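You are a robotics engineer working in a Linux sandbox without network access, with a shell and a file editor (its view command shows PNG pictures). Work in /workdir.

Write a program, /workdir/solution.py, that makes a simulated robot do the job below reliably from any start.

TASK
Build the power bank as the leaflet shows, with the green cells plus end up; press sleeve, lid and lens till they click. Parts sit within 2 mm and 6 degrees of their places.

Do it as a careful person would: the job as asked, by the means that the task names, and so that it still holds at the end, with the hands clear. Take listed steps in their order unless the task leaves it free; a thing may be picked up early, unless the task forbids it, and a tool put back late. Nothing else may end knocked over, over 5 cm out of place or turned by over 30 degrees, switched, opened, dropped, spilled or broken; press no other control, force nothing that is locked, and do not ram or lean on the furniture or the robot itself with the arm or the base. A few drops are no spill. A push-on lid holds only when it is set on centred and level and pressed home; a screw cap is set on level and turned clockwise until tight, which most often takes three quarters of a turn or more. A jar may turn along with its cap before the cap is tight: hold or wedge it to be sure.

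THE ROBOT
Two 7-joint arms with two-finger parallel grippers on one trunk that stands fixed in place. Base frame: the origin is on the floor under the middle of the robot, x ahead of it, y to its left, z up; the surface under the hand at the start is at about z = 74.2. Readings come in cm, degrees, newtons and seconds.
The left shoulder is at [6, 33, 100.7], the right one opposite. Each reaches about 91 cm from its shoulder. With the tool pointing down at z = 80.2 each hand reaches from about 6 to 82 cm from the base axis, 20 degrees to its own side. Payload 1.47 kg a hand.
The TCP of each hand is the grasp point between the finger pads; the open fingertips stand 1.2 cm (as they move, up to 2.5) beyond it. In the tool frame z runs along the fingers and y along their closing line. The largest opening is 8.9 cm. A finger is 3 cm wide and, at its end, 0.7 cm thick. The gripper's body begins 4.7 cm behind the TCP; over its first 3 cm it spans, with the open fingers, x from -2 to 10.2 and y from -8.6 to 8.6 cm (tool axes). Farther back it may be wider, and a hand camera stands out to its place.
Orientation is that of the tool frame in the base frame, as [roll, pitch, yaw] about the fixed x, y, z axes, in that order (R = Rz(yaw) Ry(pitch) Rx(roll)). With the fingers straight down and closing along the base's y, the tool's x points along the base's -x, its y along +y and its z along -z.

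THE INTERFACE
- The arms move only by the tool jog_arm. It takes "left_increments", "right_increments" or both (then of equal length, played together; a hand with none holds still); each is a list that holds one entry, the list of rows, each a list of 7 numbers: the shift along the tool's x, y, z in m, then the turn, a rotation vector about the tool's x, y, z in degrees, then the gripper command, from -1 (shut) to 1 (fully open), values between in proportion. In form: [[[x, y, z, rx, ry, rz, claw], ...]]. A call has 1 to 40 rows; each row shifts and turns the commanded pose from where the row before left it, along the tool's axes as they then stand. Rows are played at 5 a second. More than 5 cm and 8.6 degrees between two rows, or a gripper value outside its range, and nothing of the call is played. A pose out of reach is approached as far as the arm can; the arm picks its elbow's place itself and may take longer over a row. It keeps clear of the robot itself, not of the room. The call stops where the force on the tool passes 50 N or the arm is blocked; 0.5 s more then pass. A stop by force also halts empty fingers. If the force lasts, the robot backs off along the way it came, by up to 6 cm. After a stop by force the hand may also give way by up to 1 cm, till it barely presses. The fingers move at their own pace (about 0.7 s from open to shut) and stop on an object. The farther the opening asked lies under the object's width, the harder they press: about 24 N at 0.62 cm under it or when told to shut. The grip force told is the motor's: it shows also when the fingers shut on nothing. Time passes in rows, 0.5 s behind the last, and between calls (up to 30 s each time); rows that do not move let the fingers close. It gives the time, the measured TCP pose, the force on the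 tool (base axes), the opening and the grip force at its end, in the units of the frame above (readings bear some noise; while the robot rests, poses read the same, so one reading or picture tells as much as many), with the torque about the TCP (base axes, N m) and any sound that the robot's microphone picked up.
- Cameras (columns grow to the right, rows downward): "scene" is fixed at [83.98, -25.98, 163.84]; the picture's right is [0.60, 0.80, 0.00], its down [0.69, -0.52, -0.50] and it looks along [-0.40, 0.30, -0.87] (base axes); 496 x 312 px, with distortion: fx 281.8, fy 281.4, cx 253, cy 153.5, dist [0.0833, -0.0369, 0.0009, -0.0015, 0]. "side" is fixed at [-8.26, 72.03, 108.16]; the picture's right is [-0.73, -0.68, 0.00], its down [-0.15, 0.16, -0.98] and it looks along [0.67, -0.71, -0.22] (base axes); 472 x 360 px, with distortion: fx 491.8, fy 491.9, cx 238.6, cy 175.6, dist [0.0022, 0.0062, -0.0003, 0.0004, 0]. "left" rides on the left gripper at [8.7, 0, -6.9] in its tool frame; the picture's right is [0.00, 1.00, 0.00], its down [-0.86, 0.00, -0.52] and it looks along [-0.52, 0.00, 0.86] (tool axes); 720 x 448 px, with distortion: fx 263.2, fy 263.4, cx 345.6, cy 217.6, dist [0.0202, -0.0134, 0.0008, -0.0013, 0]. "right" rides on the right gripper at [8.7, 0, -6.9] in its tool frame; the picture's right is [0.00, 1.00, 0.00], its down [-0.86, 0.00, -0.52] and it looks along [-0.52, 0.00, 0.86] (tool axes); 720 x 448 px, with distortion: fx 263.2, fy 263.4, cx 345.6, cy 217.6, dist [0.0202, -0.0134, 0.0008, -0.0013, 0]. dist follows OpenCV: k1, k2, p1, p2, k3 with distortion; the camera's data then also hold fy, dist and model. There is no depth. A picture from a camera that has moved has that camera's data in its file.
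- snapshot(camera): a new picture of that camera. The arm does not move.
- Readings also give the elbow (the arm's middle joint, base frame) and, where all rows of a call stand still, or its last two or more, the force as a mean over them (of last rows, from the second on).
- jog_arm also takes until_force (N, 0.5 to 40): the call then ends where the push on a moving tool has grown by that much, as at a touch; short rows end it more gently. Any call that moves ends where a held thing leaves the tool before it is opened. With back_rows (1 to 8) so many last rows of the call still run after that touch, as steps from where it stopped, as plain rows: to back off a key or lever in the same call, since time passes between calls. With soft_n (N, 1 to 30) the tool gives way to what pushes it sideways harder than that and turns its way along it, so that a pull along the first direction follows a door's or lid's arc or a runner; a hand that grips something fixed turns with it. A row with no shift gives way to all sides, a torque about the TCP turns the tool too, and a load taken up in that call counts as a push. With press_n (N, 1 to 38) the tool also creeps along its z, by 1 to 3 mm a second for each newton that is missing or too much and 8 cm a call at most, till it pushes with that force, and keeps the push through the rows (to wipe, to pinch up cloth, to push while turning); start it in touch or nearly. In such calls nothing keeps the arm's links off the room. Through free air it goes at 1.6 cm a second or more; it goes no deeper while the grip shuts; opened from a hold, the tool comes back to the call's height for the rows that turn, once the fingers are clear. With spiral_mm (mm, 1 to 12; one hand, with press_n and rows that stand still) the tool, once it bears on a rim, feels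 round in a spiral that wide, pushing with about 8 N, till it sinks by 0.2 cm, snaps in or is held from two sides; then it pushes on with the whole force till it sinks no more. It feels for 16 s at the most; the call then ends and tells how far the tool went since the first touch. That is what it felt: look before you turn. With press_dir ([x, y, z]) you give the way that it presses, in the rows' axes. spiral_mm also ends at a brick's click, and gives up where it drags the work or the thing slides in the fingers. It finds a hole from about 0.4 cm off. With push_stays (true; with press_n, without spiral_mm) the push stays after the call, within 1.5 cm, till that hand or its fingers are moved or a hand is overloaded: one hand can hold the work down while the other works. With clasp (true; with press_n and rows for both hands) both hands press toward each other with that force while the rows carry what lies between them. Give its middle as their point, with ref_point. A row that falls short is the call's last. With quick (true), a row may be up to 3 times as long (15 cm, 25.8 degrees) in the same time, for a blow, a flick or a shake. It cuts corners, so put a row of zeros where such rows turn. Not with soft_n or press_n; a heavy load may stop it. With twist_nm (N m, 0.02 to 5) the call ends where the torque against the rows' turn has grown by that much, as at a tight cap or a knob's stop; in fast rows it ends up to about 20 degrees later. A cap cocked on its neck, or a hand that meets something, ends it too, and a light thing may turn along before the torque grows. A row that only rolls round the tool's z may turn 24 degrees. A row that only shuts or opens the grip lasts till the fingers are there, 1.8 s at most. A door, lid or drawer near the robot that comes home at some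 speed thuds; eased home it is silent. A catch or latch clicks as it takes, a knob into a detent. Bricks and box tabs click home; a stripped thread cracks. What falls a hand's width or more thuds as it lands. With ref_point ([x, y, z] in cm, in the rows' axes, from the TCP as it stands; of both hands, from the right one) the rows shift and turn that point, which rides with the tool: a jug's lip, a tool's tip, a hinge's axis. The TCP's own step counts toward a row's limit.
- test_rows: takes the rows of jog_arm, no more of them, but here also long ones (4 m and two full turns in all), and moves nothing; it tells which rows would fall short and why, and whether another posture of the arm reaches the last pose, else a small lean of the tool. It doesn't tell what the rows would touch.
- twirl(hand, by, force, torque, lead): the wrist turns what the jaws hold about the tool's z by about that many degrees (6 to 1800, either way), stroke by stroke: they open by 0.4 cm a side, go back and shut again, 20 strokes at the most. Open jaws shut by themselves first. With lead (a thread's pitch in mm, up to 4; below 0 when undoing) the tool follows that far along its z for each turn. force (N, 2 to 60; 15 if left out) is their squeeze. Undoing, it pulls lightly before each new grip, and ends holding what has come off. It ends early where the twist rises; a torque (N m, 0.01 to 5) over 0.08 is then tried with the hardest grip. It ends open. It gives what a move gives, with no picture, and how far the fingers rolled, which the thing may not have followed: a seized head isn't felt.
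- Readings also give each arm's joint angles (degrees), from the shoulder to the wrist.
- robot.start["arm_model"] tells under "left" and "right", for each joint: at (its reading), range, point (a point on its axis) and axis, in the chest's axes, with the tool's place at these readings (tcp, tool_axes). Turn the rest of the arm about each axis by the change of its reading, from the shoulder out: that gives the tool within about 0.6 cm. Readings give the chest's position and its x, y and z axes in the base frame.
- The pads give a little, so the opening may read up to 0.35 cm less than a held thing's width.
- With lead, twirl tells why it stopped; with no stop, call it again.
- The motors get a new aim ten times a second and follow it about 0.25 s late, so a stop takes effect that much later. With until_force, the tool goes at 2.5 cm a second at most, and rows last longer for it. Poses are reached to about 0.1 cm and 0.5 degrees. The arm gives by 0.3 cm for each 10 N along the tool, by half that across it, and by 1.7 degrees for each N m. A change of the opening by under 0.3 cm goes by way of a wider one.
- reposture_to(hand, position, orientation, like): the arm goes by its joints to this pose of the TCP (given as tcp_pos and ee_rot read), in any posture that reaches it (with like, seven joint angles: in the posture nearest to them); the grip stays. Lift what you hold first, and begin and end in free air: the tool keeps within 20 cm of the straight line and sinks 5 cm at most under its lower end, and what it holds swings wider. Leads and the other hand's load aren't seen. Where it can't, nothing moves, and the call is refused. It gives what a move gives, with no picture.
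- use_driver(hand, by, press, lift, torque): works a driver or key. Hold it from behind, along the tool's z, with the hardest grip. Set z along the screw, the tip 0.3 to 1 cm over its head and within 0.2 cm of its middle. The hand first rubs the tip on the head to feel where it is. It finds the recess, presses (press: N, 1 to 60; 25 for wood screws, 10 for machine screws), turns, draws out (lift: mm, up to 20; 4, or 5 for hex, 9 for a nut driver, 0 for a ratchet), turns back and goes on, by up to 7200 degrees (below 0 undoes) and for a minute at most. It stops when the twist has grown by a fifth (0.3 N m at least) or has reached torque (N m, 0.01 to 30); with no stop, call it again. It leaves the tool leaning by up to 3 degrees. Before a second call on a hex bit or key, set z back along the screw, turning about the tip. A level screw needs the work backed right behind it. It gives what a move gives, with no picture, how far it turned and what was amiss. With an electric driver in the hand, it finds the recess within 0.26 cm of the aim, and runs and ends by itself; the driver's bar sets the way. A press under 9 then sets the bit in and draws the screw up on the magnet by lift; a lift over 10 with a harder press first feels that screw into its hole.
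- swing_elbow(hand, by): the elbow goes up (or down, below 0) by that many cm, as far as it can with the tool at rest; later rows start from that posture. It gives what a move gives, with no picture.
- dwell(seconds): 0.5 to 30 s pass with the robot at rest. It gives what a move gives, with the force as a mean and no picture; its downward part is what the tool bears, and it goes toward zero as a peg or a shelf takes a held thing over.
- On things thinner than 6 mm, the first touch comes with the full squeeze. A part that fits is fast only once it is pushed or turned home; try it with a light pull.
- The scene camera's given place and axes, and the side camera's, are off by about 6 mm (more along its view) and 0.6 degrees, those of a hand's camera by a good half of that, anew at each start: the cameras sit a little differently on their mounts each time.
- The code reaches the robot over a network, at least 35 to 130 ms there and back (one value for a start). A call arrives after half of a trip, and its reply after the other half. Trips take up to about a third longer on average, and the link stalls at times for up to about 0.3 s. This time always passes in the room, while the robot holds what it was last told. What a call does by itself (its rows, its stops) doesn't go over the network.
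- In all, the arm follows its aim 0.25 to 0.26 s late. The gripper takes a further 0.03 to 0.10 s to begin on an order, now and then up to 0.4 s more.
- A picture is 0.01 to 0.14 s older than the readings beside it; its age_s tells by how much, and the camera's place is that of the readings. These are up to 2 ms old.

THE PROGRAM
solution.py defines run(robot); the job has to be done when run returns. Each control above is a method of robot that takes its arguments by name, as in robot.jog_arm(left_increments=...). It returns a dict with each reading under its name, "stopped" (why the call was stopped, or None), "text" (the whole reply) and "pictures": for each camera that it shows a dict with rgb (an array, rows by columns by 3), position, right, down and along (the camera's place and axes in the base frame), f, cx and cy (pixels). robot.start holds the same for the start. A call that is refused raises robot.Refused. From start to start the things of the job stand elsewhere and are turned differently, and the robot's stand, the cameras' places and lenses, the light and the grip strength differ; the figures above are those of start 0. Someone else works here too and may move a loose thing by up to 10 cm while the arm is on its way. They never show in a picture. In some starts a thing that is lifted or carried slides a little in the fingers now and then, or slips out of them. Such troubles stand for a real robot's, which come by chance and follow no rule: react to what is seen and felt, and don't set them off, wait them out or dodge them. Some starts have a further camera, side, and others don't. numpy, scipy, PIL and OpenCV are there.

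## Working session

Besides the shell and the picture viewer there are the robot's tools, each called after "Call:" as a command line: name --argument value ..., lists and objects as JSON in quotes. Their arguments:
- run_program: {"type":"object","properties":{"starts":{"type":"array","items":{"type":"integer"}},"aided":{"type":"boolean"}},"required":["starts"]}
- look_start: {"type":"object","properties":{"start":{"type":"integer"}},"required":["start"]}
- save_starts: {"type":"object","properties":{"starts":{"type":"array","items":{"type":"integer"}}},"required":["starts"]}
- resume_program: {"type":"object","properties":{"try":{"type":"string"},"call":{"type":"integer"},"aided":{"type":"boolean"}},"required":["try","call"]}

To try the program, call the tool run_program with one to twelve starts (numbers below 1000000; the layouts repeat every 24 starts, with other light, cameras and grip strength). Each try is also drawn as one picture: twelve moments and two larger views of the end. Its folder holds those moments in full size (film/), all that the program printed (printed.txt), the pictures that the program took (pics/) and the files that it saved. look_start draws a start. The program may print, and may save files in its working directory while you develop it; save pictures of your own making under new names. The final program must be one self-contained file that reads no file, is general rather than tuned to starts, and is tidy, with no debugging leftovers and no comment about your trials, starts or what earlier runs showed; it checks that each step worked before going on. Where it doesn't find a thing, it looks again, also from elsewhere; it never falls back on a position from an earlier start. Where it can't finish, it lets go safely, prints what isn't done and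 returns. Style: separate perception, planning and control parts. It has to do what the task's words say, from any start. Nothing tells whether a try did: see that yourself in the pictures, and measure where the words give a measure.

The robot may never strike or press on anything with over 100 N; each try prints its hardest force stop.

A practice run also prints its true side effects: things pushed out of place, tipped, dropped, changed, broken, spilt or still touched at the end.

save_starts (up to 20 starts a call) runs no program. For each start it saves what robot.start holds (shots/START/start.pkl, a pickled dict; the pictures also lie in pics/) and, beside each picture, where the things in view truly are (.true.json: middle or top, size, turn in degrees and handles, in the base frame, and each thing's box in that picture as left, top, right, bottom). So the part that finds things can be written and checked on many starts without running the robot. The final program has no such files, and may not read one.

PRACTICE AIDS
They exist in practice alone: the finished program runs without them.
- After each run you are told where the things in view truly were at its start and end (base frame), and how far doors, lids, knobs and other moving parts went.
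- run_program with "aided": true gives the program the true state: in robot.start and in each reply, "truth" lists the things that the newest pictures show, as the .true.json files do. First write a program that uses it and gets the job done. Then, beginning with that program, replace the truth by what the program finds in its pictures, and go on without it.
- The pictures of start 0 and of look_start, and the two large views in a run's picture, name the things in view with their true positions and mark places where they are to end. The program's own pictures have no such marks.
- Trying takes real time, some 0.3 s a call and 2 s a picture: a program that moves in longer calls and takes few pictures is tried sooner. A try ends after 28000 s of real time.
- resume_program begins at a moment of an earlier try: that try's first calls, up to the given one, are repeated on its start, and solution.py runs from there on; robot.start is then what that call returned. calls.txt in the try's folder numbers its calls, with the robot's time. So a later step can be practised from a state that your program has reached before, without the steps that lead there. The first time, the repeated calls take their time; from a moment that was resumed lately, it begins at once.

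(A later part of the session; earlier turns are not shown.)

```bash
cd /workdir; cat src/h_plan.py
```

```text
# ======================================================================================
# Planning
# ======================================================================================

SIDES = {"right": -1, "left": 1}
PARKS = {"right": pointing_down(38, -24, 104, -30), "left": pointing_down(38, 40, 104, 30)}
SWEEP = [(38, -4, -20, 15), (46, -2, -130, -15), (58, -4, -230, -20), (64, -6, -310, 0),
         (46, -18, -270, -15), (52, -22, -200, -15), (62, -20, -140, 0), (64, -26, -20, 0),
         (50, -26, -80, -10), (37, -21, -25, 0)]
SURVEY = [("right", pointing_down(x, y, 96, yaw, pitch)) for x, y, yaw, pitch in SWEEP] + \
    [("left", pointing_down(x, 7 - y, 96, -yaw, pitch)) for x, y, yaw, pitch in SWEEP]
GRIP_LEVELS = {FOOT: 1.9, CELL: 5.2, CAP: 0.15, BOARD: 0.9, SLEEVE: 4.8, LID: 0.35, LENS: 0.7}
PITCHES = (0, 12, -12, 25, -25, 35, -35, 45, -45, 55, -55)
BUILDING_SITE = np.array([50.0, 0.0])
FACING_ROBOT = -90


class Kinematics:
    """One arm's joints, solved for postures in which the elbow does not stand out sideways."""

    def __init__(self, model, chest):
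        self.rest = np.array(model["at"], float)
        self.limits = np.array(model["range"], float) + [4, -4]
        self.limits[3, 0] = 32
        self.points = place(chest, model["point"])
        self.axes = unit(model["axis"]) @ chest[:3, :3].T
        self.tool = chest @ shift(*model["tcp"])
        self.tool[:3, :3] = chest[:3, :3] @ Rotation.from_matrix(
            np.transpose(model["tool_axes"])).as_matrix()

    def forward(self, joints):
        """The tool's pose, and a point and the direction of each joint's axis."""
        turns = Rotation.from_rotvec(self.axes * np.radians(joints - self.rest)[:, None])
        rotation, offset, points, axes = np.eye(3), np.zeros(3), [], []
        for point, axis, turned in zip(self.points, self.axes, turns.as_matrix()):
            points.append(rotation @ point + offset)
            axes.append(rotation @ axis)
            offset = offset + rotation @ (point - turned @ point)
            rotation = rotation @ turned
        moved = shift(*offset)
        moved[:3, :3] = rotation
        return moved @ self.tool, np.array(points), np.array(axes)

    def solve(self, goal):
        """Joint angles for a tool pose, or None where the arm does not reach it."""
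        wrist = goal[:3, 3] - 22 * goal[:3, 2] - self.points[0]
        if np.linalg.norm(wrist) > 76:
            return None
        bearing = np.degrees(np.arctan2(wrist[1], wrist[0]))
        joints = np.array([bearing * self.axes[0, 2], 20, 0, 100, 0, 70, 0.0])
        seen = self.forward(joints)[0][:3, :3].T @ goal[:3, :3]
        roll = np.degrees(np.arctan2(seen[1, 0] - seen[0, 1], seen[0, 0] + seen[1, 1]))
        joints[6] = roll * (self.axes[6] @ self.tool[:3, 2])
        for round_ in range(40):
            tool, points, axes = self.forward(joints)
            error = np.r_[(goal[:3, 3] - tool[:3, 3]) / 30,
                          Rotation.from_matrix(goal[:3, :3] @ tool[:3, :3].T).as_rotvec()]
            if round_ > 8 and np.linalg.norm(error) < 1e-3:
                joints[6] = wrap(joints[6])
                within = (joints > self.limits[:, 0]) & (joints < self.limits[:, 1])
                return joints if within.all() else None
            jacobian = np.r_[np.cross(axes, tool[:3, 3] - points).T / 30, axes.T]
            undo = jacobian.T @ np.linalg.inv(jacobian @ jacobian.T + 1e-4 * np.eye(6))
            back = ramp(joints[1], 5, -25)
            calm = -np.radians(joints) * [back, 0, 1 - back, 0, 0.15, 0, 0] * (round_ < 12)
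            change = undo @ (error - jacobian @ calm) + calm
            joints += np.degrees(change) * min(1, 0.5 / max(np.abs(change).max(), 1e-9))
        return None


@functools.lru_cache(maxsize=200)
def finger_points(*openings):
    return np.vstack([piece for opening in openings for piece in finger_pieces(opening)])


class Room:
    """The heights of all that stands on the table, and how far a hand keeps clear of it."""

    CELL, CORNERS = 0.125, np.array([(22, -70), (104, 62)])
    MARGINS = (0.125, 0.25, 0.375, 0.5, 0.75, 1.0, 1.5)
    BODY = np.vstack([PALM, HAND_BACK])

    def __init__(self, scene, without=()):
        xs, ys = (np.arange(low, high, self.CELL) for low, high in self.CORNERS.T)
        heights = np.zeros((len(xs), len(ys)), np.float32)
        np.maximum.at(heights, self.index(scene.clutter), scene.clutter[:, 2])
        heights = cv2.dilate(heights, np.ones((3, 3), np.uint8))
        for thing in scene.things:
            if thing not in without:
                skin = place(thing.pose, thing.shape.skin)
                np.maximum.at(heights, self.index(skin), skin[:, 2])
        self.cruise = np.clip(heights.max(), GROUND + 7.8, GROUND + 11) + 3
        behind, along = (np.add.outer(xs * row[0], ys * row[1] + row[3], dtype=np.float32)
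                         for row in inverse(scene.leaflet)[:2])
        slope = np.clip(behind * np.tan(np.radians(LEAFLET_LEAN)) + 1, 0, LEAFLET_HEIGHT)
        leaflet = (behind > 0) & (np.abs(along) < LEAFLET_WIDTH / 2 + 1)
        heights = np.maximum(heights, np.float32(leaflet * (GROUND + slope)))
        self.wall = scene.mat[0, 1] - 22
        heights[:, ys > WORKSPACE[1, 1]] = WORKSPACE[1, 2]
        heights[:, ys < self.wall] = 2 * GROUND
        self.layers = np.stack([
            cv2.dilate(heights, cv2.getStructuringElement(
                cv2.MORPH_ELLIPSE, (2 * round(margin / self.CELL) + 1,) * 2)) + margin / 2
            for margin in self.MARGINS], -1)
        self.space = cv2.distanceTransform(np.uint8(heights == 0), cv2.DIST_L2, 5) * self.CELL

    def index(self, points):
        inside = np.clip(points[..., :2], self.CORNERS[0], self.CORNERS[1] - self.CELL)
        return tuple(np.moveaxis(np.rint((inside - self.CORNERS[0]) / self.CELL).astype(int), -1, 0))

    def clearance(self, points):
        return (0, *self.MARGINS)[(self.layers[self.index(points)] <= points[:, 2:]).all(0).sum()]

    def crowding(self, tool, fingers):
        """A cost for the hand's nearness to things, on its way down to a pose; infinite at touch."""
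        fingers, body = place(tool, fingers), place(tool, self.BODY)
        if tool[2, 2] > -0.4 or fingers[:, 2].min() < GROUND - 0.1 or body[:, 2].min() < GROUND + 1.2:
            return np.inf
        gap = min(self.clearance(fingers), self.clearance(body) - 0.5, 1)
        return 10 * (1 - gap) ** 3 if gap > 0 else np.inf

    def raised(self, tool, points):
        """The tool pose lifted till the hand, and these points in its frame, pass over all things."""
        lowest = place(tool, np.vstack([points, self.BODY]))[:, 2].min()
        return shift(z=max(self.cruise - lowest, 0)) @ tool


@dataclass(frozen=True, eq=False)
class Grasp:
    """A way to hold a part: the tool's pose in the part's frame, and the fingers' openings.

    Only a `square` grasp, straight from the part's top, is fit for building it in.
    """
    tool: np.ndarray
    width: float
    opening: float
    square: bool
    cost: float

    @property
    def fingers(self):
        return finger_points(round(self.width, 1), round(self.opening, 1))

    def squared(self, in_hand):
        """A part's pose in the tool frame once the pads have closed on it."""
        return motion(step_of(in_hand @ self.tool) * [1, 0, 1, 0, 1, 0]) @ inverse(self.tool)

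    def load(self, shape):
        """The fingers and the part between them, as points in the tool frame."""
        return np.vstack([self.fingers, place(inverse(self.tool), shape.cloud[::5])])


def grasps(thing):
    """The ways in which a part can be held as it lies, regardless of what is around it."""
    shape, face = thing.shape, thing.shape.face_up(thing.pose)
    spins = range(0, 360, 15 if shape.round else 90)
    sides = [(np.eye(4), spins, PITCHES if face[2] > 0.9 else (0,))]
    if shape.round and abs(face[2]) < 0.9:
        along = np.eye(4)
        along[:3, :3] = np.transpose([Z, np.cross(face, Z), face])
        sides.append((along, (0, 180), PITCHES))
    elif face[2] < 0.9:
        sides.append((upon(face), spins, PITCHES))
    for side, spins, pitches in sides:
        for spin in spins:
            yield from grasps_across(shape, side @ turn(Z, spin), pitches)


def grasps_across(shape, frame, pitches):
    """Grasps from the top of a frame that close along its y."""
    points = place(inverse(frame), shape.cloud if shape.round else shape.skin)
    bottom, top = points[:, 2].min(), points[:, 2].max()
    upright = frame[2, 2] > 0.9
    level = GRIP_LEVELS[shape] if upright else max(bottom + 0.3, top - 3.2)
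    gripped = points[points[:, 2] > level + 0.2, :2]
    (x, y), width = (gripped.max(0) + gripped.min(0)) / 2, np.ptp(gripped[:, 1])
    if shape.round:
        y, width = 0, 2 * shape.half[0]
    openings = [1.6] if width < 1 else [min(width + 1.2 + 0.04 * width, WIDE), width + 0.7]
    offsets = np.multiply(frame[2, 0], (1.5, 0, -1.5)) if shape is CELL and not upright else [0]
    wide = width > 2 * shape.half.min() + 0.3
    for pitch, (tight, opening), (rank, offset) in itertools.product(
            pitches, enumerate(openings), enumerate(offsets)):
        corner = max(level - 1, 0.15) if upright and pitch else level
        tool = frame @ pointing_down(x + offset - 0.6 * np.sign(pitch), y, corner, 0, pitch) @ \
            shift(-PAD * np.sign(pitch), 0, -fingertip(width))
        if width + 0.6 < opening <= WIDE:
            yield Grasp(tool, width, opening, bool(upright and not pitch),
                        2 * tight + 2 * wide + rank / 2 + abs(pitch) / 15)


@dataclass
class Move:
    """Which arm takes which part, how, and to which pose: into the bank, if it has a step."""
    cost: float
    side: str
    thing: Thing
    grasp: Grasp
    goal: np.ndarray
    step: Step = None


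class Planner:
    """Chooses grasps, places and ways. It shuns tool poses at which something went wrong."""

    def __init__(self, scene, arms):
        self.scene, self.arms, self.shunned, self.rooms = scene, arms, [], {}

    def room(self, *without):
        """The room as it is without some things; the latest few are kept."""
        key = (self.scene.clutter.tobytes(),
               *(thing.pose.round(1).tobytes() for thing in self.scene.things if thing not in without))
        room = self.rooms.pop(key, None) or Room(self.scene, without)
        self.rooms = dict([*self.rooms.items(), (key, room)][-4:])
        return room

    def strain(self, side, room, *tools):
        """A cost for the postures that some tool poses ask of an arm; infinite out of its reach."""
        cost = 0.0
        for tool in tools:
            joints = self.arms[side].solve(tool)
            if joints is None or SIDES[side] * tool[1, 3] < -18:
                return np.inf
            _, points, axes = self.arms[side].forward(joints)
            if points[3, 1] - 13.5 * abs(axes[3, 1]) < room.wall + 1:
                return np.inf
            spare = np.minimum(joints - self.arms[side].limits[:, 0],
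                               self.arms[side].limits[:, 1] - joints)
            cost = max(cost, 3 * ramp(spare.min(), 15, 0) + 0.15 * max(-SIDES[side] * tool[1, 3], 0))
        return cost + 15 * sum(side == other and apart(tools[0], pose) < 3
                               and angle_between(tools[0], pose) < 20 for other, pose in self.shunned)

    def picks(self, thing, room, wanted):
        """Cost, arm and grasp of the wanted ways to take a part; the most promising come first."""
        options = []
        for grasp in filter(wanted, grasps(thing)):
            tool = thing.pose @ grasp.tool
            options.append((grasp.cost + room.crowding(tool, grasp.fingers) + 2 * (1 + tool[2, 2]),
                            grasp, tool))
        for cost, grasp, tool in sorted(options, key=lambda option: option[0]):
            for side in SIDES if cost < np.inf else ():
                strain = self.strain(side, room, tool, room.raised(tool, grasp.load(thing.shape)))
                if strain < np.inf:
                    yield cost + strain, side, grasp

    def effort(self, side, shape, grasp, goal, room):
        """The cost of bringing a held part down to a pose."""
        tool = goal @ grasp.tool
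        cost = room.crowding(tool, grasp.fingers)
        if cost < np.inf:
            cost += self.strain(side, room, tool, room.raised(tool, grasp.load(shape)))
        return cost

    def direct(self, thing, step):
        """The best move that takes a part straight to its seat, if there is one."""
        around = self.room(thing)
        over = self.room(thing, *self.scene.built.values())
        seat, moves = self.scene.seat(step) @ shift(z=step.drop), []
        for cost, side, grasp in itertools.islice(
                self.picks(thing, around, lambda grasp: grasp.square), 14):
            spins = [0, 180] if step.shape is CAP else [0]
            if step.shape.round:
                spins = FACING_ROBOT - yaw_of(grasp.tool) + np.array([0, 25, -25, 50, -50, 90, -90])
            for rank, spin in enumerate(spins):
                goal = seat @ turn(Z, spin)
                effort = self.effort(side, step.shape, grasp, goal, over)
                moves.append(Move(cost + effort + 0.3 * rank, side, thing, grasp, goal, step))
                if effort < 0.5:
                    break
            if cheapest(moves, 0.8):
                break
        return cheapest(moves)

    def sites(self, room, near, space):
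        """Free places on the mat near a point, the best first; so much space round them is ample."""
        points = grid(*(np.arange(low + 5, high - 4) for low, high in self.scene.mat.T))
        reach = np.hypot(points[..., 0] - 6, np.abs(points[..., 1] - near[1]) + 33 - abs(near[1]))
        free = room.space[room.index(points)]
        worth = np.minimum(free, space) - 0.15 * np.linalg.norm(points - near, axis=-1) - \
            0.5 * np.maximum(reach - 65, 0)
        peaks = (worth == ndimage.maximum_filter(worth, 5)) & (free > space / 2)
        return points[peaks][np.argsort(-worth[peaks])[:6]]

    def placings(self, side, shape, grasp, rest, room, near, yaws):
        """Cost and pose of ways to set a held part down in a rest, at the first site that has any."""
        for site in self.sites(room, near, shape.half[0] + 6):
            goals = [standing(*site, 0, yaw) @ rest for yaw in yaws]
            costs = [self.effort(side, shape, grasp, goal, room) + 0.01 * abs(yaw - yaws[0])
                     for goal, yaw in zip(goals, yaws)]
            for k in np.argsort(costs):
                if costs[k] < 6 and room.clearance(place(goals[k], shape.cloud)) > 1:
                    yield costs[k], goals[k]

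    def aside(self, thing, upright, then=lambda moved: True, near=None, yaws=range(-180, 180, 30)):
        """A move that sets a part down on the mat, upright or as it lay, fit for what comes then."""
        shape, room = thing.shape, self.room(thing)
        rest = shape.resting(UPRIGHT if upright else inverse(upon(shape.face_up(thing.pose))))
        picks = self.picks(thing, room, lambda grasp: (rest @ grasp.tool)[2, 2] < -0.5)
        picks = sorted(itertools.islice(picks, 24),
                       key=lambda pick: pick[0] + 8 * (rest @ pick[2].tool)[2, 2])
        for cost, side, grasp in picks[:8]:
            where = BUILDING_SITE + [0, 12 * SIDES[side]] if near is None else near
            placings = self.placings(side, shape, grasp, rest, room, where, list(yaws))
            for effort, goal in itertools.islice(placings, 4 if upright else 12):
                before, thing.pose = thing.pose, goal
                good, thing.pose = then(thing), before
                if good:
                    return Move(cost + effort, side, thing, grasp, goal)
        return None

    def towards(self, thing, step, depth):
        """The first of the moves that build a part in, setting it down so many times between."""
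        if depth == 0:
            return self.direct(thing, step)
        return self.aside(thing, depth == 1 or tilt_of(thing.pose) < 30,
                          lambda moved: self.towards(moved, step, depth - 1))

    def advance(self, step):
        """The next move on the way to a step, or None if there is none."""
        things = [thing for thing in self.scene.loose if thing.shape is step.shape]
        free = sorted((thing for thing in things if not self.scene.lying_on(thing)),
                      key=lambda thing: apart(thing.pose, self.scene.foot.pose))
        for depth in range(3):
            move = None
            for thing in free:
                move = cheapest([move], 1.5) or cheapest([move, self.towards(thing, step, depth)])
            if move and move.cost > 9 and depth == 0:
                move = cheapest([move, self.aside(move.thing, True, lambda moved: (
                    cheapest([self.direct(moved, step)], move.cost - 6)))])
            if move:
                return move
        hindrances = [(apart(thing.pose, other.pose), other) for thing in things
                      for other in self.scene.loose if other is not thing]
        for distance, other in sorted(hindrances, key=lambda pair: pair[0]):
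            move = self.aside(other, True) if distance < 10 else None
            if move:
                return move
        return None

    def to_site(self, foot):
        """A move that stands the foot where both arms can work, facing the robot."""
        yaws = FACING_ROBOT + np.array([0, 15, -15, 30, -30])
        return self.aside(foot, True, near=BUILDING_SITE, yaws=yaws) or self.aside(foot, True)

    def refuge(self, side, thing, grasp, pose):
        """Where a hand can get rid of a part that it holds at some pose."""
        room, lying = self.room(thing), inverse(upon(thing.shape.face_up(pose)))
        for attitude in (UPRIGHT, lying):
            rest = thing.shape.resting(attitude)
            yaws = yaw_of(pose @ inverse(rest)) + np.arange(0, 360, 30)
            for _, goal in self.placings(side, thing.shape, grasp, rest, room,
                                         BUILDING_SITE + [0, 12 * SIDES[side]], yaws):
                return goal
        return thing.pose

    def pressing(self, step, opening):
        """The arm and the tool pose with which open fingertips bear on a part in its seat."""
        top, room = self.scene.seat(step) @ shift(z=step.shape.height), self.room()
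        tools = [top @ pointing_down(0, 0, fingertip(opening), spin) for spin in (90, -90, 0, 180)]
        options = [(self.strain(side, room, tool, shift(z=4) @ tool), side, tool)
                   for tool in tools[2 * (not step.shape.round):] for side in SIDES]
        return min(options, key=lambda option: option[0])[1:]

    def overlook(self, side, room, tool, points):
        """A tool pose high over another, drawn back so that the camera sees past a held part."""
        for back in (6.5, 4.5, 2.5):
            pose = room.raised(tool @ shift(-back), points)
            if room.crowding(pose, points) < 1 and self.arms[side].solve(pose) is not None:
                return pose
        return room.raised(tool, points)

    def viewpoints(self, point, yaws, sides=SIDES):
        """Arms and tool poses for close looks at a point, one for each yaw that can be had."""
        room, fingers = self.room(), finger_points(WIDE)
        for yaw in yaws:
            options = []
            for side, pitch, stray in itertools.product(sides, (10, -10, 30), (0, 25, -25)):
                tool = shift(*point) @ pointing_down(0, 0, 0, yaw + stray, pitch) @ shift(2, 0, -13)
                tool = room.raised(tool, fingers)
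                options.append((abs(pitch - 10) / 20 + abs(stray) / 15 + room.crowding(tool, fingers)
                                + 0.1 * max(-SIDES[side] * point[1], 0), side, tool))
            for cost, side, tool in sorted(options, key=lambda option: option[0]):
                if cost < 8 and self.strain(side, room, tool) < 5:
                    yield side, tool
                    break

    def route(self, side, start, goal, room, points):
        """The postures by which an arm gets to a tool pose; none if that is out of its reach.

        The arm goes by its joints; where the straight way passes too near something, it is
        lifted from the shoulder halfway.
        """
        arm, end = self.arms[side], self.arms[side].solve(goal)
        if end is None or room is None:
            return [end] * (end is not None)
        points, ways = np.vstack([points, Room.BODY])[::3], []
        for lift in (0, 7, 14, 21):
            middle = (start + end) / 2 - lift * np.eye(7)[1]
            path = np.r_[np.linspace(start, middle, 9), np.linspace(middle, end, 9)[1:]]
            tools = np.array([arm.forward(joints)[0] for joints in path])
            gap = min(room.clearance(place(tool, points) - Z / 2) for tool in tools[2:-2])
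            sags = tools[:, 2, 3].min() < tools[[0, -1], 2, 3].min() - 3
            ways.append((gap, not sags, -lift, [middle, end][lift == 0:]))
            if gap > 1 and not sags:
                break
        return max(ways, key=lambda way: way[:3])[3]


def cheapest(moves, limit=np.inf):
    return min((move for move in moves if move and move.cost < limit),
               key=lambda move: move.cost, default=None)
```

```bash
cd /workdir; cat dev/sum.sh dev/t.sh dev/trace.py; dev/sum.sh runs/021_start17 | tail -60
```

```text
#!/bin/bash
# short account of runs
for r in "$@"; do echo "== $r"; grep -E "TROUBLE|NOTSITS|READ|FEEL|PRESS|ENTER False|END| ~ " $r/trace.txt | cut -c1-170; done
t () 
{ 
    awk -v a=$2 -v b=$3 '{n=substr($1,2)+0; if(n>=a&&n<=b)print}' runs/$1/trace.txt | cut -c1-140
}
t "$@"


# ---- dev trace ----
import time as _t, traceback as _tb
np.set_printoptions(precision=2, suppress=True, linewidth=200)
_log=[None]; _R=[None]; _t0=_t.time()
def T(*a):
    if _log[0] is None: _log[0]=open('trace.txt','w')
    print('#%d'%(_R[0].n if _R[0] else 0),*a,file=_log[0],flush=True)
_KEY={'foot':'foot','green cell':'green cell','cap':'cap','board':'board','sleeve':'sleeve','lid':'lid','lens':'lens','cells':'green cell'}
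def _terr(shape,pose):
    tr=_R[0].truth
    if not tr or shape.name not in _KEY or shape is CELL_PACK: return ''
    c=place(pose,shape.middle); C=[t for t in tr if _KEY[shape.name] in t['name']]
    if not C: return 'notruth'
    t=min(C,key=lambda t:np.linalg.norm(c-t['centre'])); ey=wrap(yaw_of(pose)-t['yaw'])
    if shape is CAP: ey=wrap(2*ey)/2
    return 'err%s y%.1f t%.1f/%d'%(c-t['centre'],0 if shape.round else ey,tilt_of(pose),t['tilt'])
def _desc(P): return '(%.1f,%.1f,%.1f y%.0f t%.0f)'%(P[0,3],P[1,3],P[2,3],wrap(yaw_of(P)+180),180-tilt_of(P))
def _wrap(owner,name,after=None,before=None):
    f=getattr(owner,name) if owner else globals()[name]
    def g(*a,**k):
        if before: before(*a,**k)
        r=f(*a,**k)
        if after: after(r,*a,**k)
        return r
    setattr(owner,name,g) if owner else globals().__setitem__(name,g)
_wrap(Builder,'carry_out',before=lambda s,m:T('MOVE',m.thing.shape.name,m.side,_desc(m.thing.pose@m.grasp.tool),'>' if m.step else '~',_desc(m.goal@m.grasp.tool),'c%.1f o%.1f cpu%.0f wall%.0f'%(m.cost,m.grasp.opening,_t.process_time(),_t.time()-_t0)))
_wrap(Scene,'read',after=lambda r,s,v:T('READ',len(v),'missing',[m.name for m in s.missing()],'built',len(s.built),'doubt',[m.shape.name for m in s.doubtful],' '.join('%s%.2f'%(t.shape.name[-4:],t.quality) for t in s.loose)))
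_wrap(None,'remeasure',after=lambda r,t,v:T('  remeasure q%.2f'%r.quality,'d',r.middle-t.middle,_terr(t.shape,r.pose)))
_wrap(None,'seen_in_hand',after=lambda r,s,e,v,c:T('  inhand%s q%.2f'%('' if c else '0',r[1]),'d',r[0][:3,3]-e[:3,3],step_of(r[0]@inverse(e))[3:],_terr(s,v.tool@r[0])))
_inrem=[0]
_wrap(None,'follow',after=lambda r,t,v,*a:T('  follow',t.shape.name,'q%.2f'%r.quality,'d',r.middle-t.middle,'%.1f'%wrap(yaw_of(r.pose)-yaw_of(t.pose)),_terr(t.shape,r.pose)) if not any(f.name in('remeasure','read','find_again') for f in _tb.extract_stack()) else None)
_wrap(Arm,'shut',after=lambda r,s:T('  shut',s.opening))
_wrap(Arm,'align',after=lambda r,s,g,p,t:T('  align miss',(place(g,p)-place(s.pose,p))[:2],'ang %.2f'%angle_between(g,s.pose)) if t<0.1 else None)
_wrap(Arm,'sink',before=lambda s,*a:setattr(s,'_z',s.pose.copy()),after=lambda r,s,d,st,t:T('  sink %.2f went %.2f'%(d,s._z[2,3]-s.pose[2,3]),'lat',(s.pose@(s.load.pose if s.load else np.eye(4))-s._z@(s.load.pose if s.load else np.eye(4)))[:2,3],'F',s.force,'STOP' if r else '','click' if s.clicked else ''))
_wrap(Arm,'feel',before=lambda s,*a:setattr(s,'_z',s.pose.copy()),after=lambda r,s,f:T('  FEEL went',(s.pose-s._z)[:3,3],'F',s.force,'click' if s.clicked else '',[l[:110] for l in _R[0].last['text'].split('\n') if l.startswith('stopped')]))
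_wrap(Planner,'pressing',after=lambda r,s,st,o:T('PRESS',st.shape.name))
_wrap(Scene,'sits',after=lambda r,s,st,t,*a:None if a else T('  SITS' if r else '  NOTSITS',st.shape.name,'q%.2f'%t.quality,place(inverse(s.seat(st)),t.middle)-st.shape.middle,_terr(t.shape,t.pose)))
_wrap(Builder,'enter',after=lambda r,s,a,st:T('  ENTER',r,'h %.2f'%s.height(a,st)))
_wrap(Trouble,'__init__',before=lambda s,*a:T('TROUBLE',*a))
_run=run
def run(robot):
    _R[0]=robot=Recorder(robot)
    try: _run(robot)
    finally: T('END cpu%.0f wall%.0f mem%d'%(_t.process_time(),_t.time()-_t0,__import__('resource').getrusage(0).ru_maxrss//1024))
== runs/021_start17
#62 READ 20 missing ['green cell'] built 0 doubt ['green cell'] oard0.88 foot0.90 eeve0.91 cap0.92 lid0.81 lens0.91 cell0.91 cell0.91 cell0.88 cell0.85 cell0.82
#163 READ 53 missing [] built 0 doubt ['green cell'] oard0.81 foot0.90 eeve0.93 cap0.95 lid0.83 lens0.93 cell0.94 cell0.92 cell0.86 cell0.86 cell0.85 cell0.85
#336 MOVE green cell left (40.4,16.2,77.4 y-7 t35) ~ (62.9,18.0,78.2 y59 t55) c5.2 o3.1 cpu103 wall643
#488   FEEL went [ 0.08 -0.25 -2.84] F [ 0.3 -0.7  0.2] click ['stopped in row 3 (right hand): it sank and bears again, or is held from two sides; the commanded pose is n
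#496 MOVE lid right (74.0,-8.1,76.8 y-100 t12) ~ (56.5,-17.4,76.8 y60 t12) c1.8 o6.8 cpu115 wall811
#536 TROUBLE the bank does not show where it should be
#603 READ 20 missing [] built 10 doubt [] lid0.95 lens0.90
#620 TROUBLE the bank does not show where it should be
#687 READ 20 missing [] built 10 doubt [] lid0.94 lens0.88
#704 TROUBLE the bank does not show where it should be
#771 READ 20 missing [] built 10 doubt [] lid0.95 lens0.87
#789 TROUBLE the bank does not show where it should be
#856 READ 20 missing [] built 10 doubt [] lid0.96 lens0.88
#874 TROUBLE the bank does not show where it should be
#881 END cpu190 wall1288 mem550
```

View /workdir/runs/021_start17/film.png

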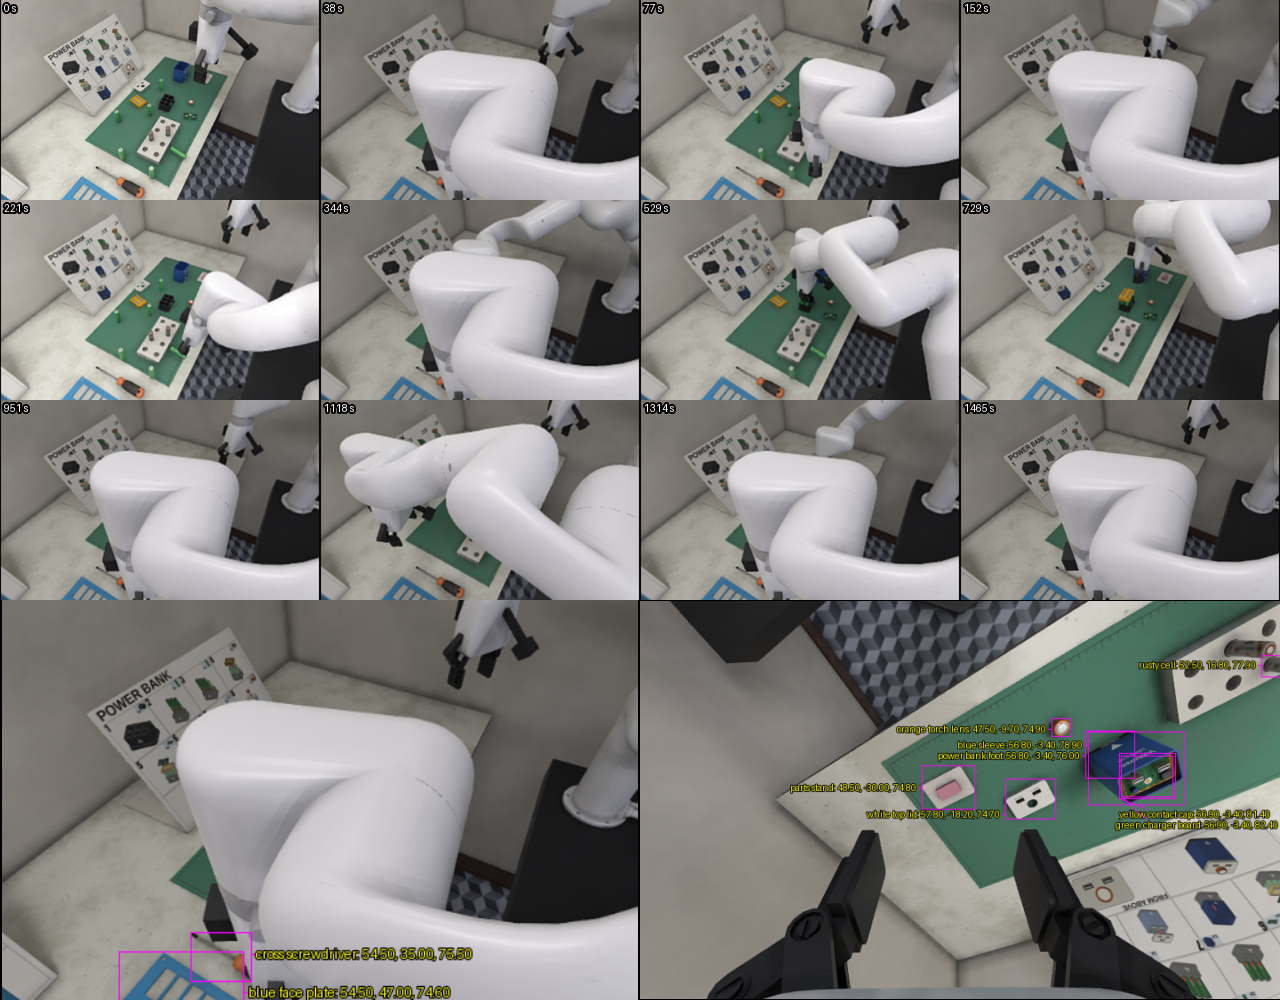

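```bash
cd /workdir; dev/t.sh 021_start17 470 545; dev/t.sh 021_start17 604 622; cat dev/env.py; ls runs/021_start17/pics | head -3; ls runs/021_start17/pics | wc -l
```

```text
#470   remeasure q0.98 d [-0.01 -0.   -0.  ] err[-0.02  0.1   0.03] y0.4 t0.1/0
#470   align miss [0.04 0.02] ang 0.33
#471   sink 3.84 went 3.85 lat [ 0.08 -0.05] F [ 0.4 -0.5  0.4]  
#472   shut 5.38
#474   inhand0 q1.00 d [-0.05 -0.03  0.02] [ 0.02 -0.07 -0.12] err[-0.02  0.05  0.01] y0.6 t0.1/0
#478   inhand q0.95 d [0.05 0.02 0.78] [-0.08  0.45 -0.03] err[ 0.02  0.03 -0.12] y0.1 t0.2/0
#478   follow cap q0.97 d [-0.    0.01  0.  ] 0.1 err[-0.03  0.1  -0.06] y-0.4 t0.1/0
#482   inhand q1.00 d [ 0.03  0.01 -0.05] [-0.03  0.2  -0.09] err[-0.03  0.   -0.1 ] y-0.3 t0.4/0
#482   follow cap q0.95 d [-0.  0.  0.] -0.0 err[-0.03  0.1  -0.06] y-0.4 t0.1/0
#483   sink 1.69 went 1.80 lat [ 0.03 -0.06] F [-0.2  0.1  0.4]  
#486   align miss [ 0.03 -0.07] ang 0.34
#487   sink 7.64 went 4.44 lat [0.04 0.02] F [ 0.3  0.3 -0.7] STOP 
#488   FEEL went [ 0.08 -0.25 -2.84] F [ 0.3 -0.7  0.2] click ['stopped in row 3 (right hand): it sank and bears again, or is held from two 
#488   ENTER True h -0.04
#496   SITS sleeve q0.94 [0.12 0.07 0.04] err[ 0.05  0.09 -0.05] y-0.6 t0.4/0
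#496 MOVE lid right (74.0,-8.1,76.8 y-100 t12) ~ (56.5,-17.4,76.8 y60 t12) c1.8 o6.8 cpu115 wall811
#500   remeasure q0.95 d [ 0.04 -0.01  0.  ] err[-0.03  0.05 -0.03] y-0.5 t0.4/0
#501   sink 9.85 went 9.78 lat [-0.11  0.11] F [-1.2  0.1  0.3]  click
#503   remeasure q0.96 d [ 0.   -0.04  0.  ] err[-0.02  0.   -0.03] y-0.4 t0.4/0
#506   align miss [-0.08  0.06] ang 0.31
#507   sink 1.98 went 2.06 lat [-0.09 -0.04] F [ 0.5 -0.7  0.4]  click
#508   shut 5.42
#510   inhand0 q0.97 d [-0.   -0.04  0.01] [-0.01  0.16  0.01] err[-0.06  0.01 -0.04] y0.3 t0.4/0
#514   inhand q0.74 d [-0.16  0.11  0.21] [-0.04  3.04 -0.1 ] err[-0.08  0.14 -0.01] y-0.0 t3.1/3
#516   sink 10.82 went 10.91 lat [0.06 0.1 ] F [ 1.  -0.4  0.7]  click
#517   sink 1.60 went 0.68 lat [0.06 0.03] F [-0.2  0.3 -0.6] STOP click
#521   remeasure q0.93 d [ 0.01 -0.02 -0.  ] err[ 0.02  0.15 -0.03] y-0.2 t0.0/0
#521 MOVE lid right (56.8,-16.9,76.7 y60 t0) > (56.9,-3.3,84.9 y94 t0) c0.0 o6.8 cpu117 wall838
#524   remeasure q0.92 d [-0.02  0.03  0.  ] err[-0.01  0.17 -0.03] y-0.1 t0.0/0
#525   sink 9.87 went 9.79 lat [0.01 0.  ] F [-0.2  0.5 -0.1]  click
#527   remeasure q0.90 d [ 0.03  0.04 -0.  ] err[ 0.02  0.22 -0.03] y-0.1 t0.0/0
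#528   align miss [0.05 0.01] ang 0.24
#529   sink 1.74 went 1.69 lat [0.05 0.  ] F [0.  0.1 0.7]  click
#530   shut 5.39
#532   inhand0 q0.90 d [ 0.04  0.1  -0.  ] [-0.06 -0.14  0.05] err[ 0.02  0.14 -0.03] y-0.1 t0.2/0
#536   inhand q0.77 d [-0.01  0.08 -0.01] [-0.04  0.18  0.02] err[-0.09  0.15 -0.08] y0.4 t0.1/0
#536   follow sleeve q0.69 d [-0.11  0.    0.  ] 0.1 err[-0.04  0.08 -0.09] y-0.5 t0.1/0
#536 TROUBLE the bank does not show where it should be
#538   sink 11.04 went 11.10 lat [0.03 0.01] F [-0.6 -0.6 -0.2]  click
#539   sink 1.60 went 0.71 lat [-0.01 -0.03] F [-0.1  0.1 -0.5] STOP click
#608   remeasure q0.93 d [-0.05  0.02  0.  ] err[-0.03  0.18 -0.04] y0.2 t0.1/0
#609   sink 9.91 went 10.01 lat [-0.04 -0.04] F [-0.6 -0.4  0.2]  click
#611   remeasure q0.90 d [-0.02  0.08  0.  ] err[-0.05  0.27 -0.04] y0.3 t0.1/0
#612   align miss [-0.01 -0.04] ang 0.15
#613   sink 1.61 went 1.67 lat [0.03 0.01] F [-0.2  0.3 -0.1]  click
#614   shut 5.4
#616   inhand0 q0.89 d [0.07 0.05 0.  ] [ 0.01 -0.03 -0.01] err[-0.05  0.2  -0.04] y0.3 t0.1/0
#620   inhand q0.75 d [-0.    0.06 -0.01] [ 0.02  0.01 -0.01] err[-0.11  0.17 -0.  ] y-0.5 t0.4/0
#620   follow sleeve q0.69 d [-0.15  0.12  0.  ] 0.7 err[-0.04  0.09 -0.08] y-0.5 t0.3/0
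#620 TROUBLE the bank does not show where it should be
#622   sink 11.11 went 10.98 lat [0.03 0.01] F [ 0.4  0.4 -0.8]  click
import sys,time,pickle,glob; sys.path.insert(0,'dev')
from logs import *
exec(''.join(open(f).read() for f in sorted(glob.glob("src/[a-z]_*.py"))))
np.set_printoptions(precision=2,suppress=True,linewidth=170)
SH={'cell rack':RACK,'board':BOARD,'foot':FOOT,'sleeve':SLEEVE,'cap':CAP,'lid':LID,'lens':LENS,'green cell':CELL}
def tool_of(r,c):
    T=shift(*r[c+'_tcp_pos']); T[:3,:3]=Rotation.from_euler('xyz',r[c+'_ee_rot'],degrees=True).as_matrix(); return T
def views(s):
    CAL=pickle.load(open('dev/cal.pkl','rb'))
    sh=shots(rundir(s)); V=[View(c,p,tool_of(r,c),r[c+'_gripper_width'],m) for (c,p,r,t),m in zip(sh,CAL[s])]
    g=balance(V[:20])
    for v in V[20:]: v.develop(g[v.side])
    return V,truth(sh)
def crop(v,P,half,n=200):
    d=unit(P-v.eye); a=unit(np.cross(d,Z+1e-3*X)); b=np.cross(d,a); st=np.linspace(-half,half,n); g=grid(st,st)
    return sample(v.rgb,v.project(P+g[...,1:]*a+g[...,:1]*b),cv2.INTER_CUBIC)
def overlay(v,shape,pose,n=360,half=None):
    c=v.project(place(pose,shape.middle)); r=(half or shape.radius*1.15)*v.focal[0]/max(((place(pose,shape.middle)-v.eye)@v.pose[:3,2]),1)*1.1
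    k=n/(2*r); st=(np.arange(n)-n/2)/k; g=grid(st,st)[...,::-1]+c
    im=np.clip(sample(np.float32(v.rgb),g,cv2.INTER_CUBIC)*v.gain*1.15,0,255); im[~v.sees(g)]*=[1,.6,.6]; im=np.ascontiguousarray(np.uint8(im))
    O=Outline(shape,pose,v); pts=O.points; nr,off,w,cl=O.measure(pose,2); px=v.project(place(pose,pts))
    for p,a,o,ww in zip(px,nr,off,w):
        q=(p-c)*k+n/2; cv2.circle(im,(int(round(q[0])),int(round(q[1]))),1,(255,0,255) if ww>0.2 else (0,0,255),-1)
    return np.ascontiguousarray(im[::-1,::-1])
def err(shape,pose,T):
    c=place(pose,shape.middle); key=[k for k in SH if SH[k] is shape][0]
    C=[t for t in T if key in t['name']]
    if not C: return None
    t=min(C,key=lambda t:np.linalg.norm(c-t['centre']))
    return t,c-t['centre'],0 if shape.round else wrap(yaw_of(pose)-t['yaw']),tilt_of(pose)-t['tilt']
def runviews(run,want=None):
    """views by call number, with truth"""
    L=load(run,False); last=L[0][2]; raw={}
    for i,(n,k,r) in enumerate(L):
        if not isinstance(r,dict): continue
        if n=='snapshot': raw[i]=(k['camera'],r['pictures'][k['camera']],last,r.get('truth'))
        elif 'left_tcp_pos' in r: last=r
    def mk(i,m=(0,)*6):
        c,p,r,t=raw[i]; p=dict(p); p['rgb']=cv2.imdecode(p['rgb'],1); v=View(c,p,tool_of(r,c),r[c+'_gripper_width'],m); v.truth=t; return v
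    import os
    if not os.path.exists(run+'/cal.pkl'):
        V=[mk(i) for i in list(raw)[:20]]; pickle.dump((balance(V),calibrate(V)),open(run+'/cal.pkl','wb'))
    g,m=pickle.load(open(run+'/cal.pkl','rb')); out={}
    for i in want or raw:
        out[i]=mk(i,m[raw[i][0]]); out[i].develop(g[raw[i][0]])
    return out
000_left.json
000_left.png
000_right.json
462
```

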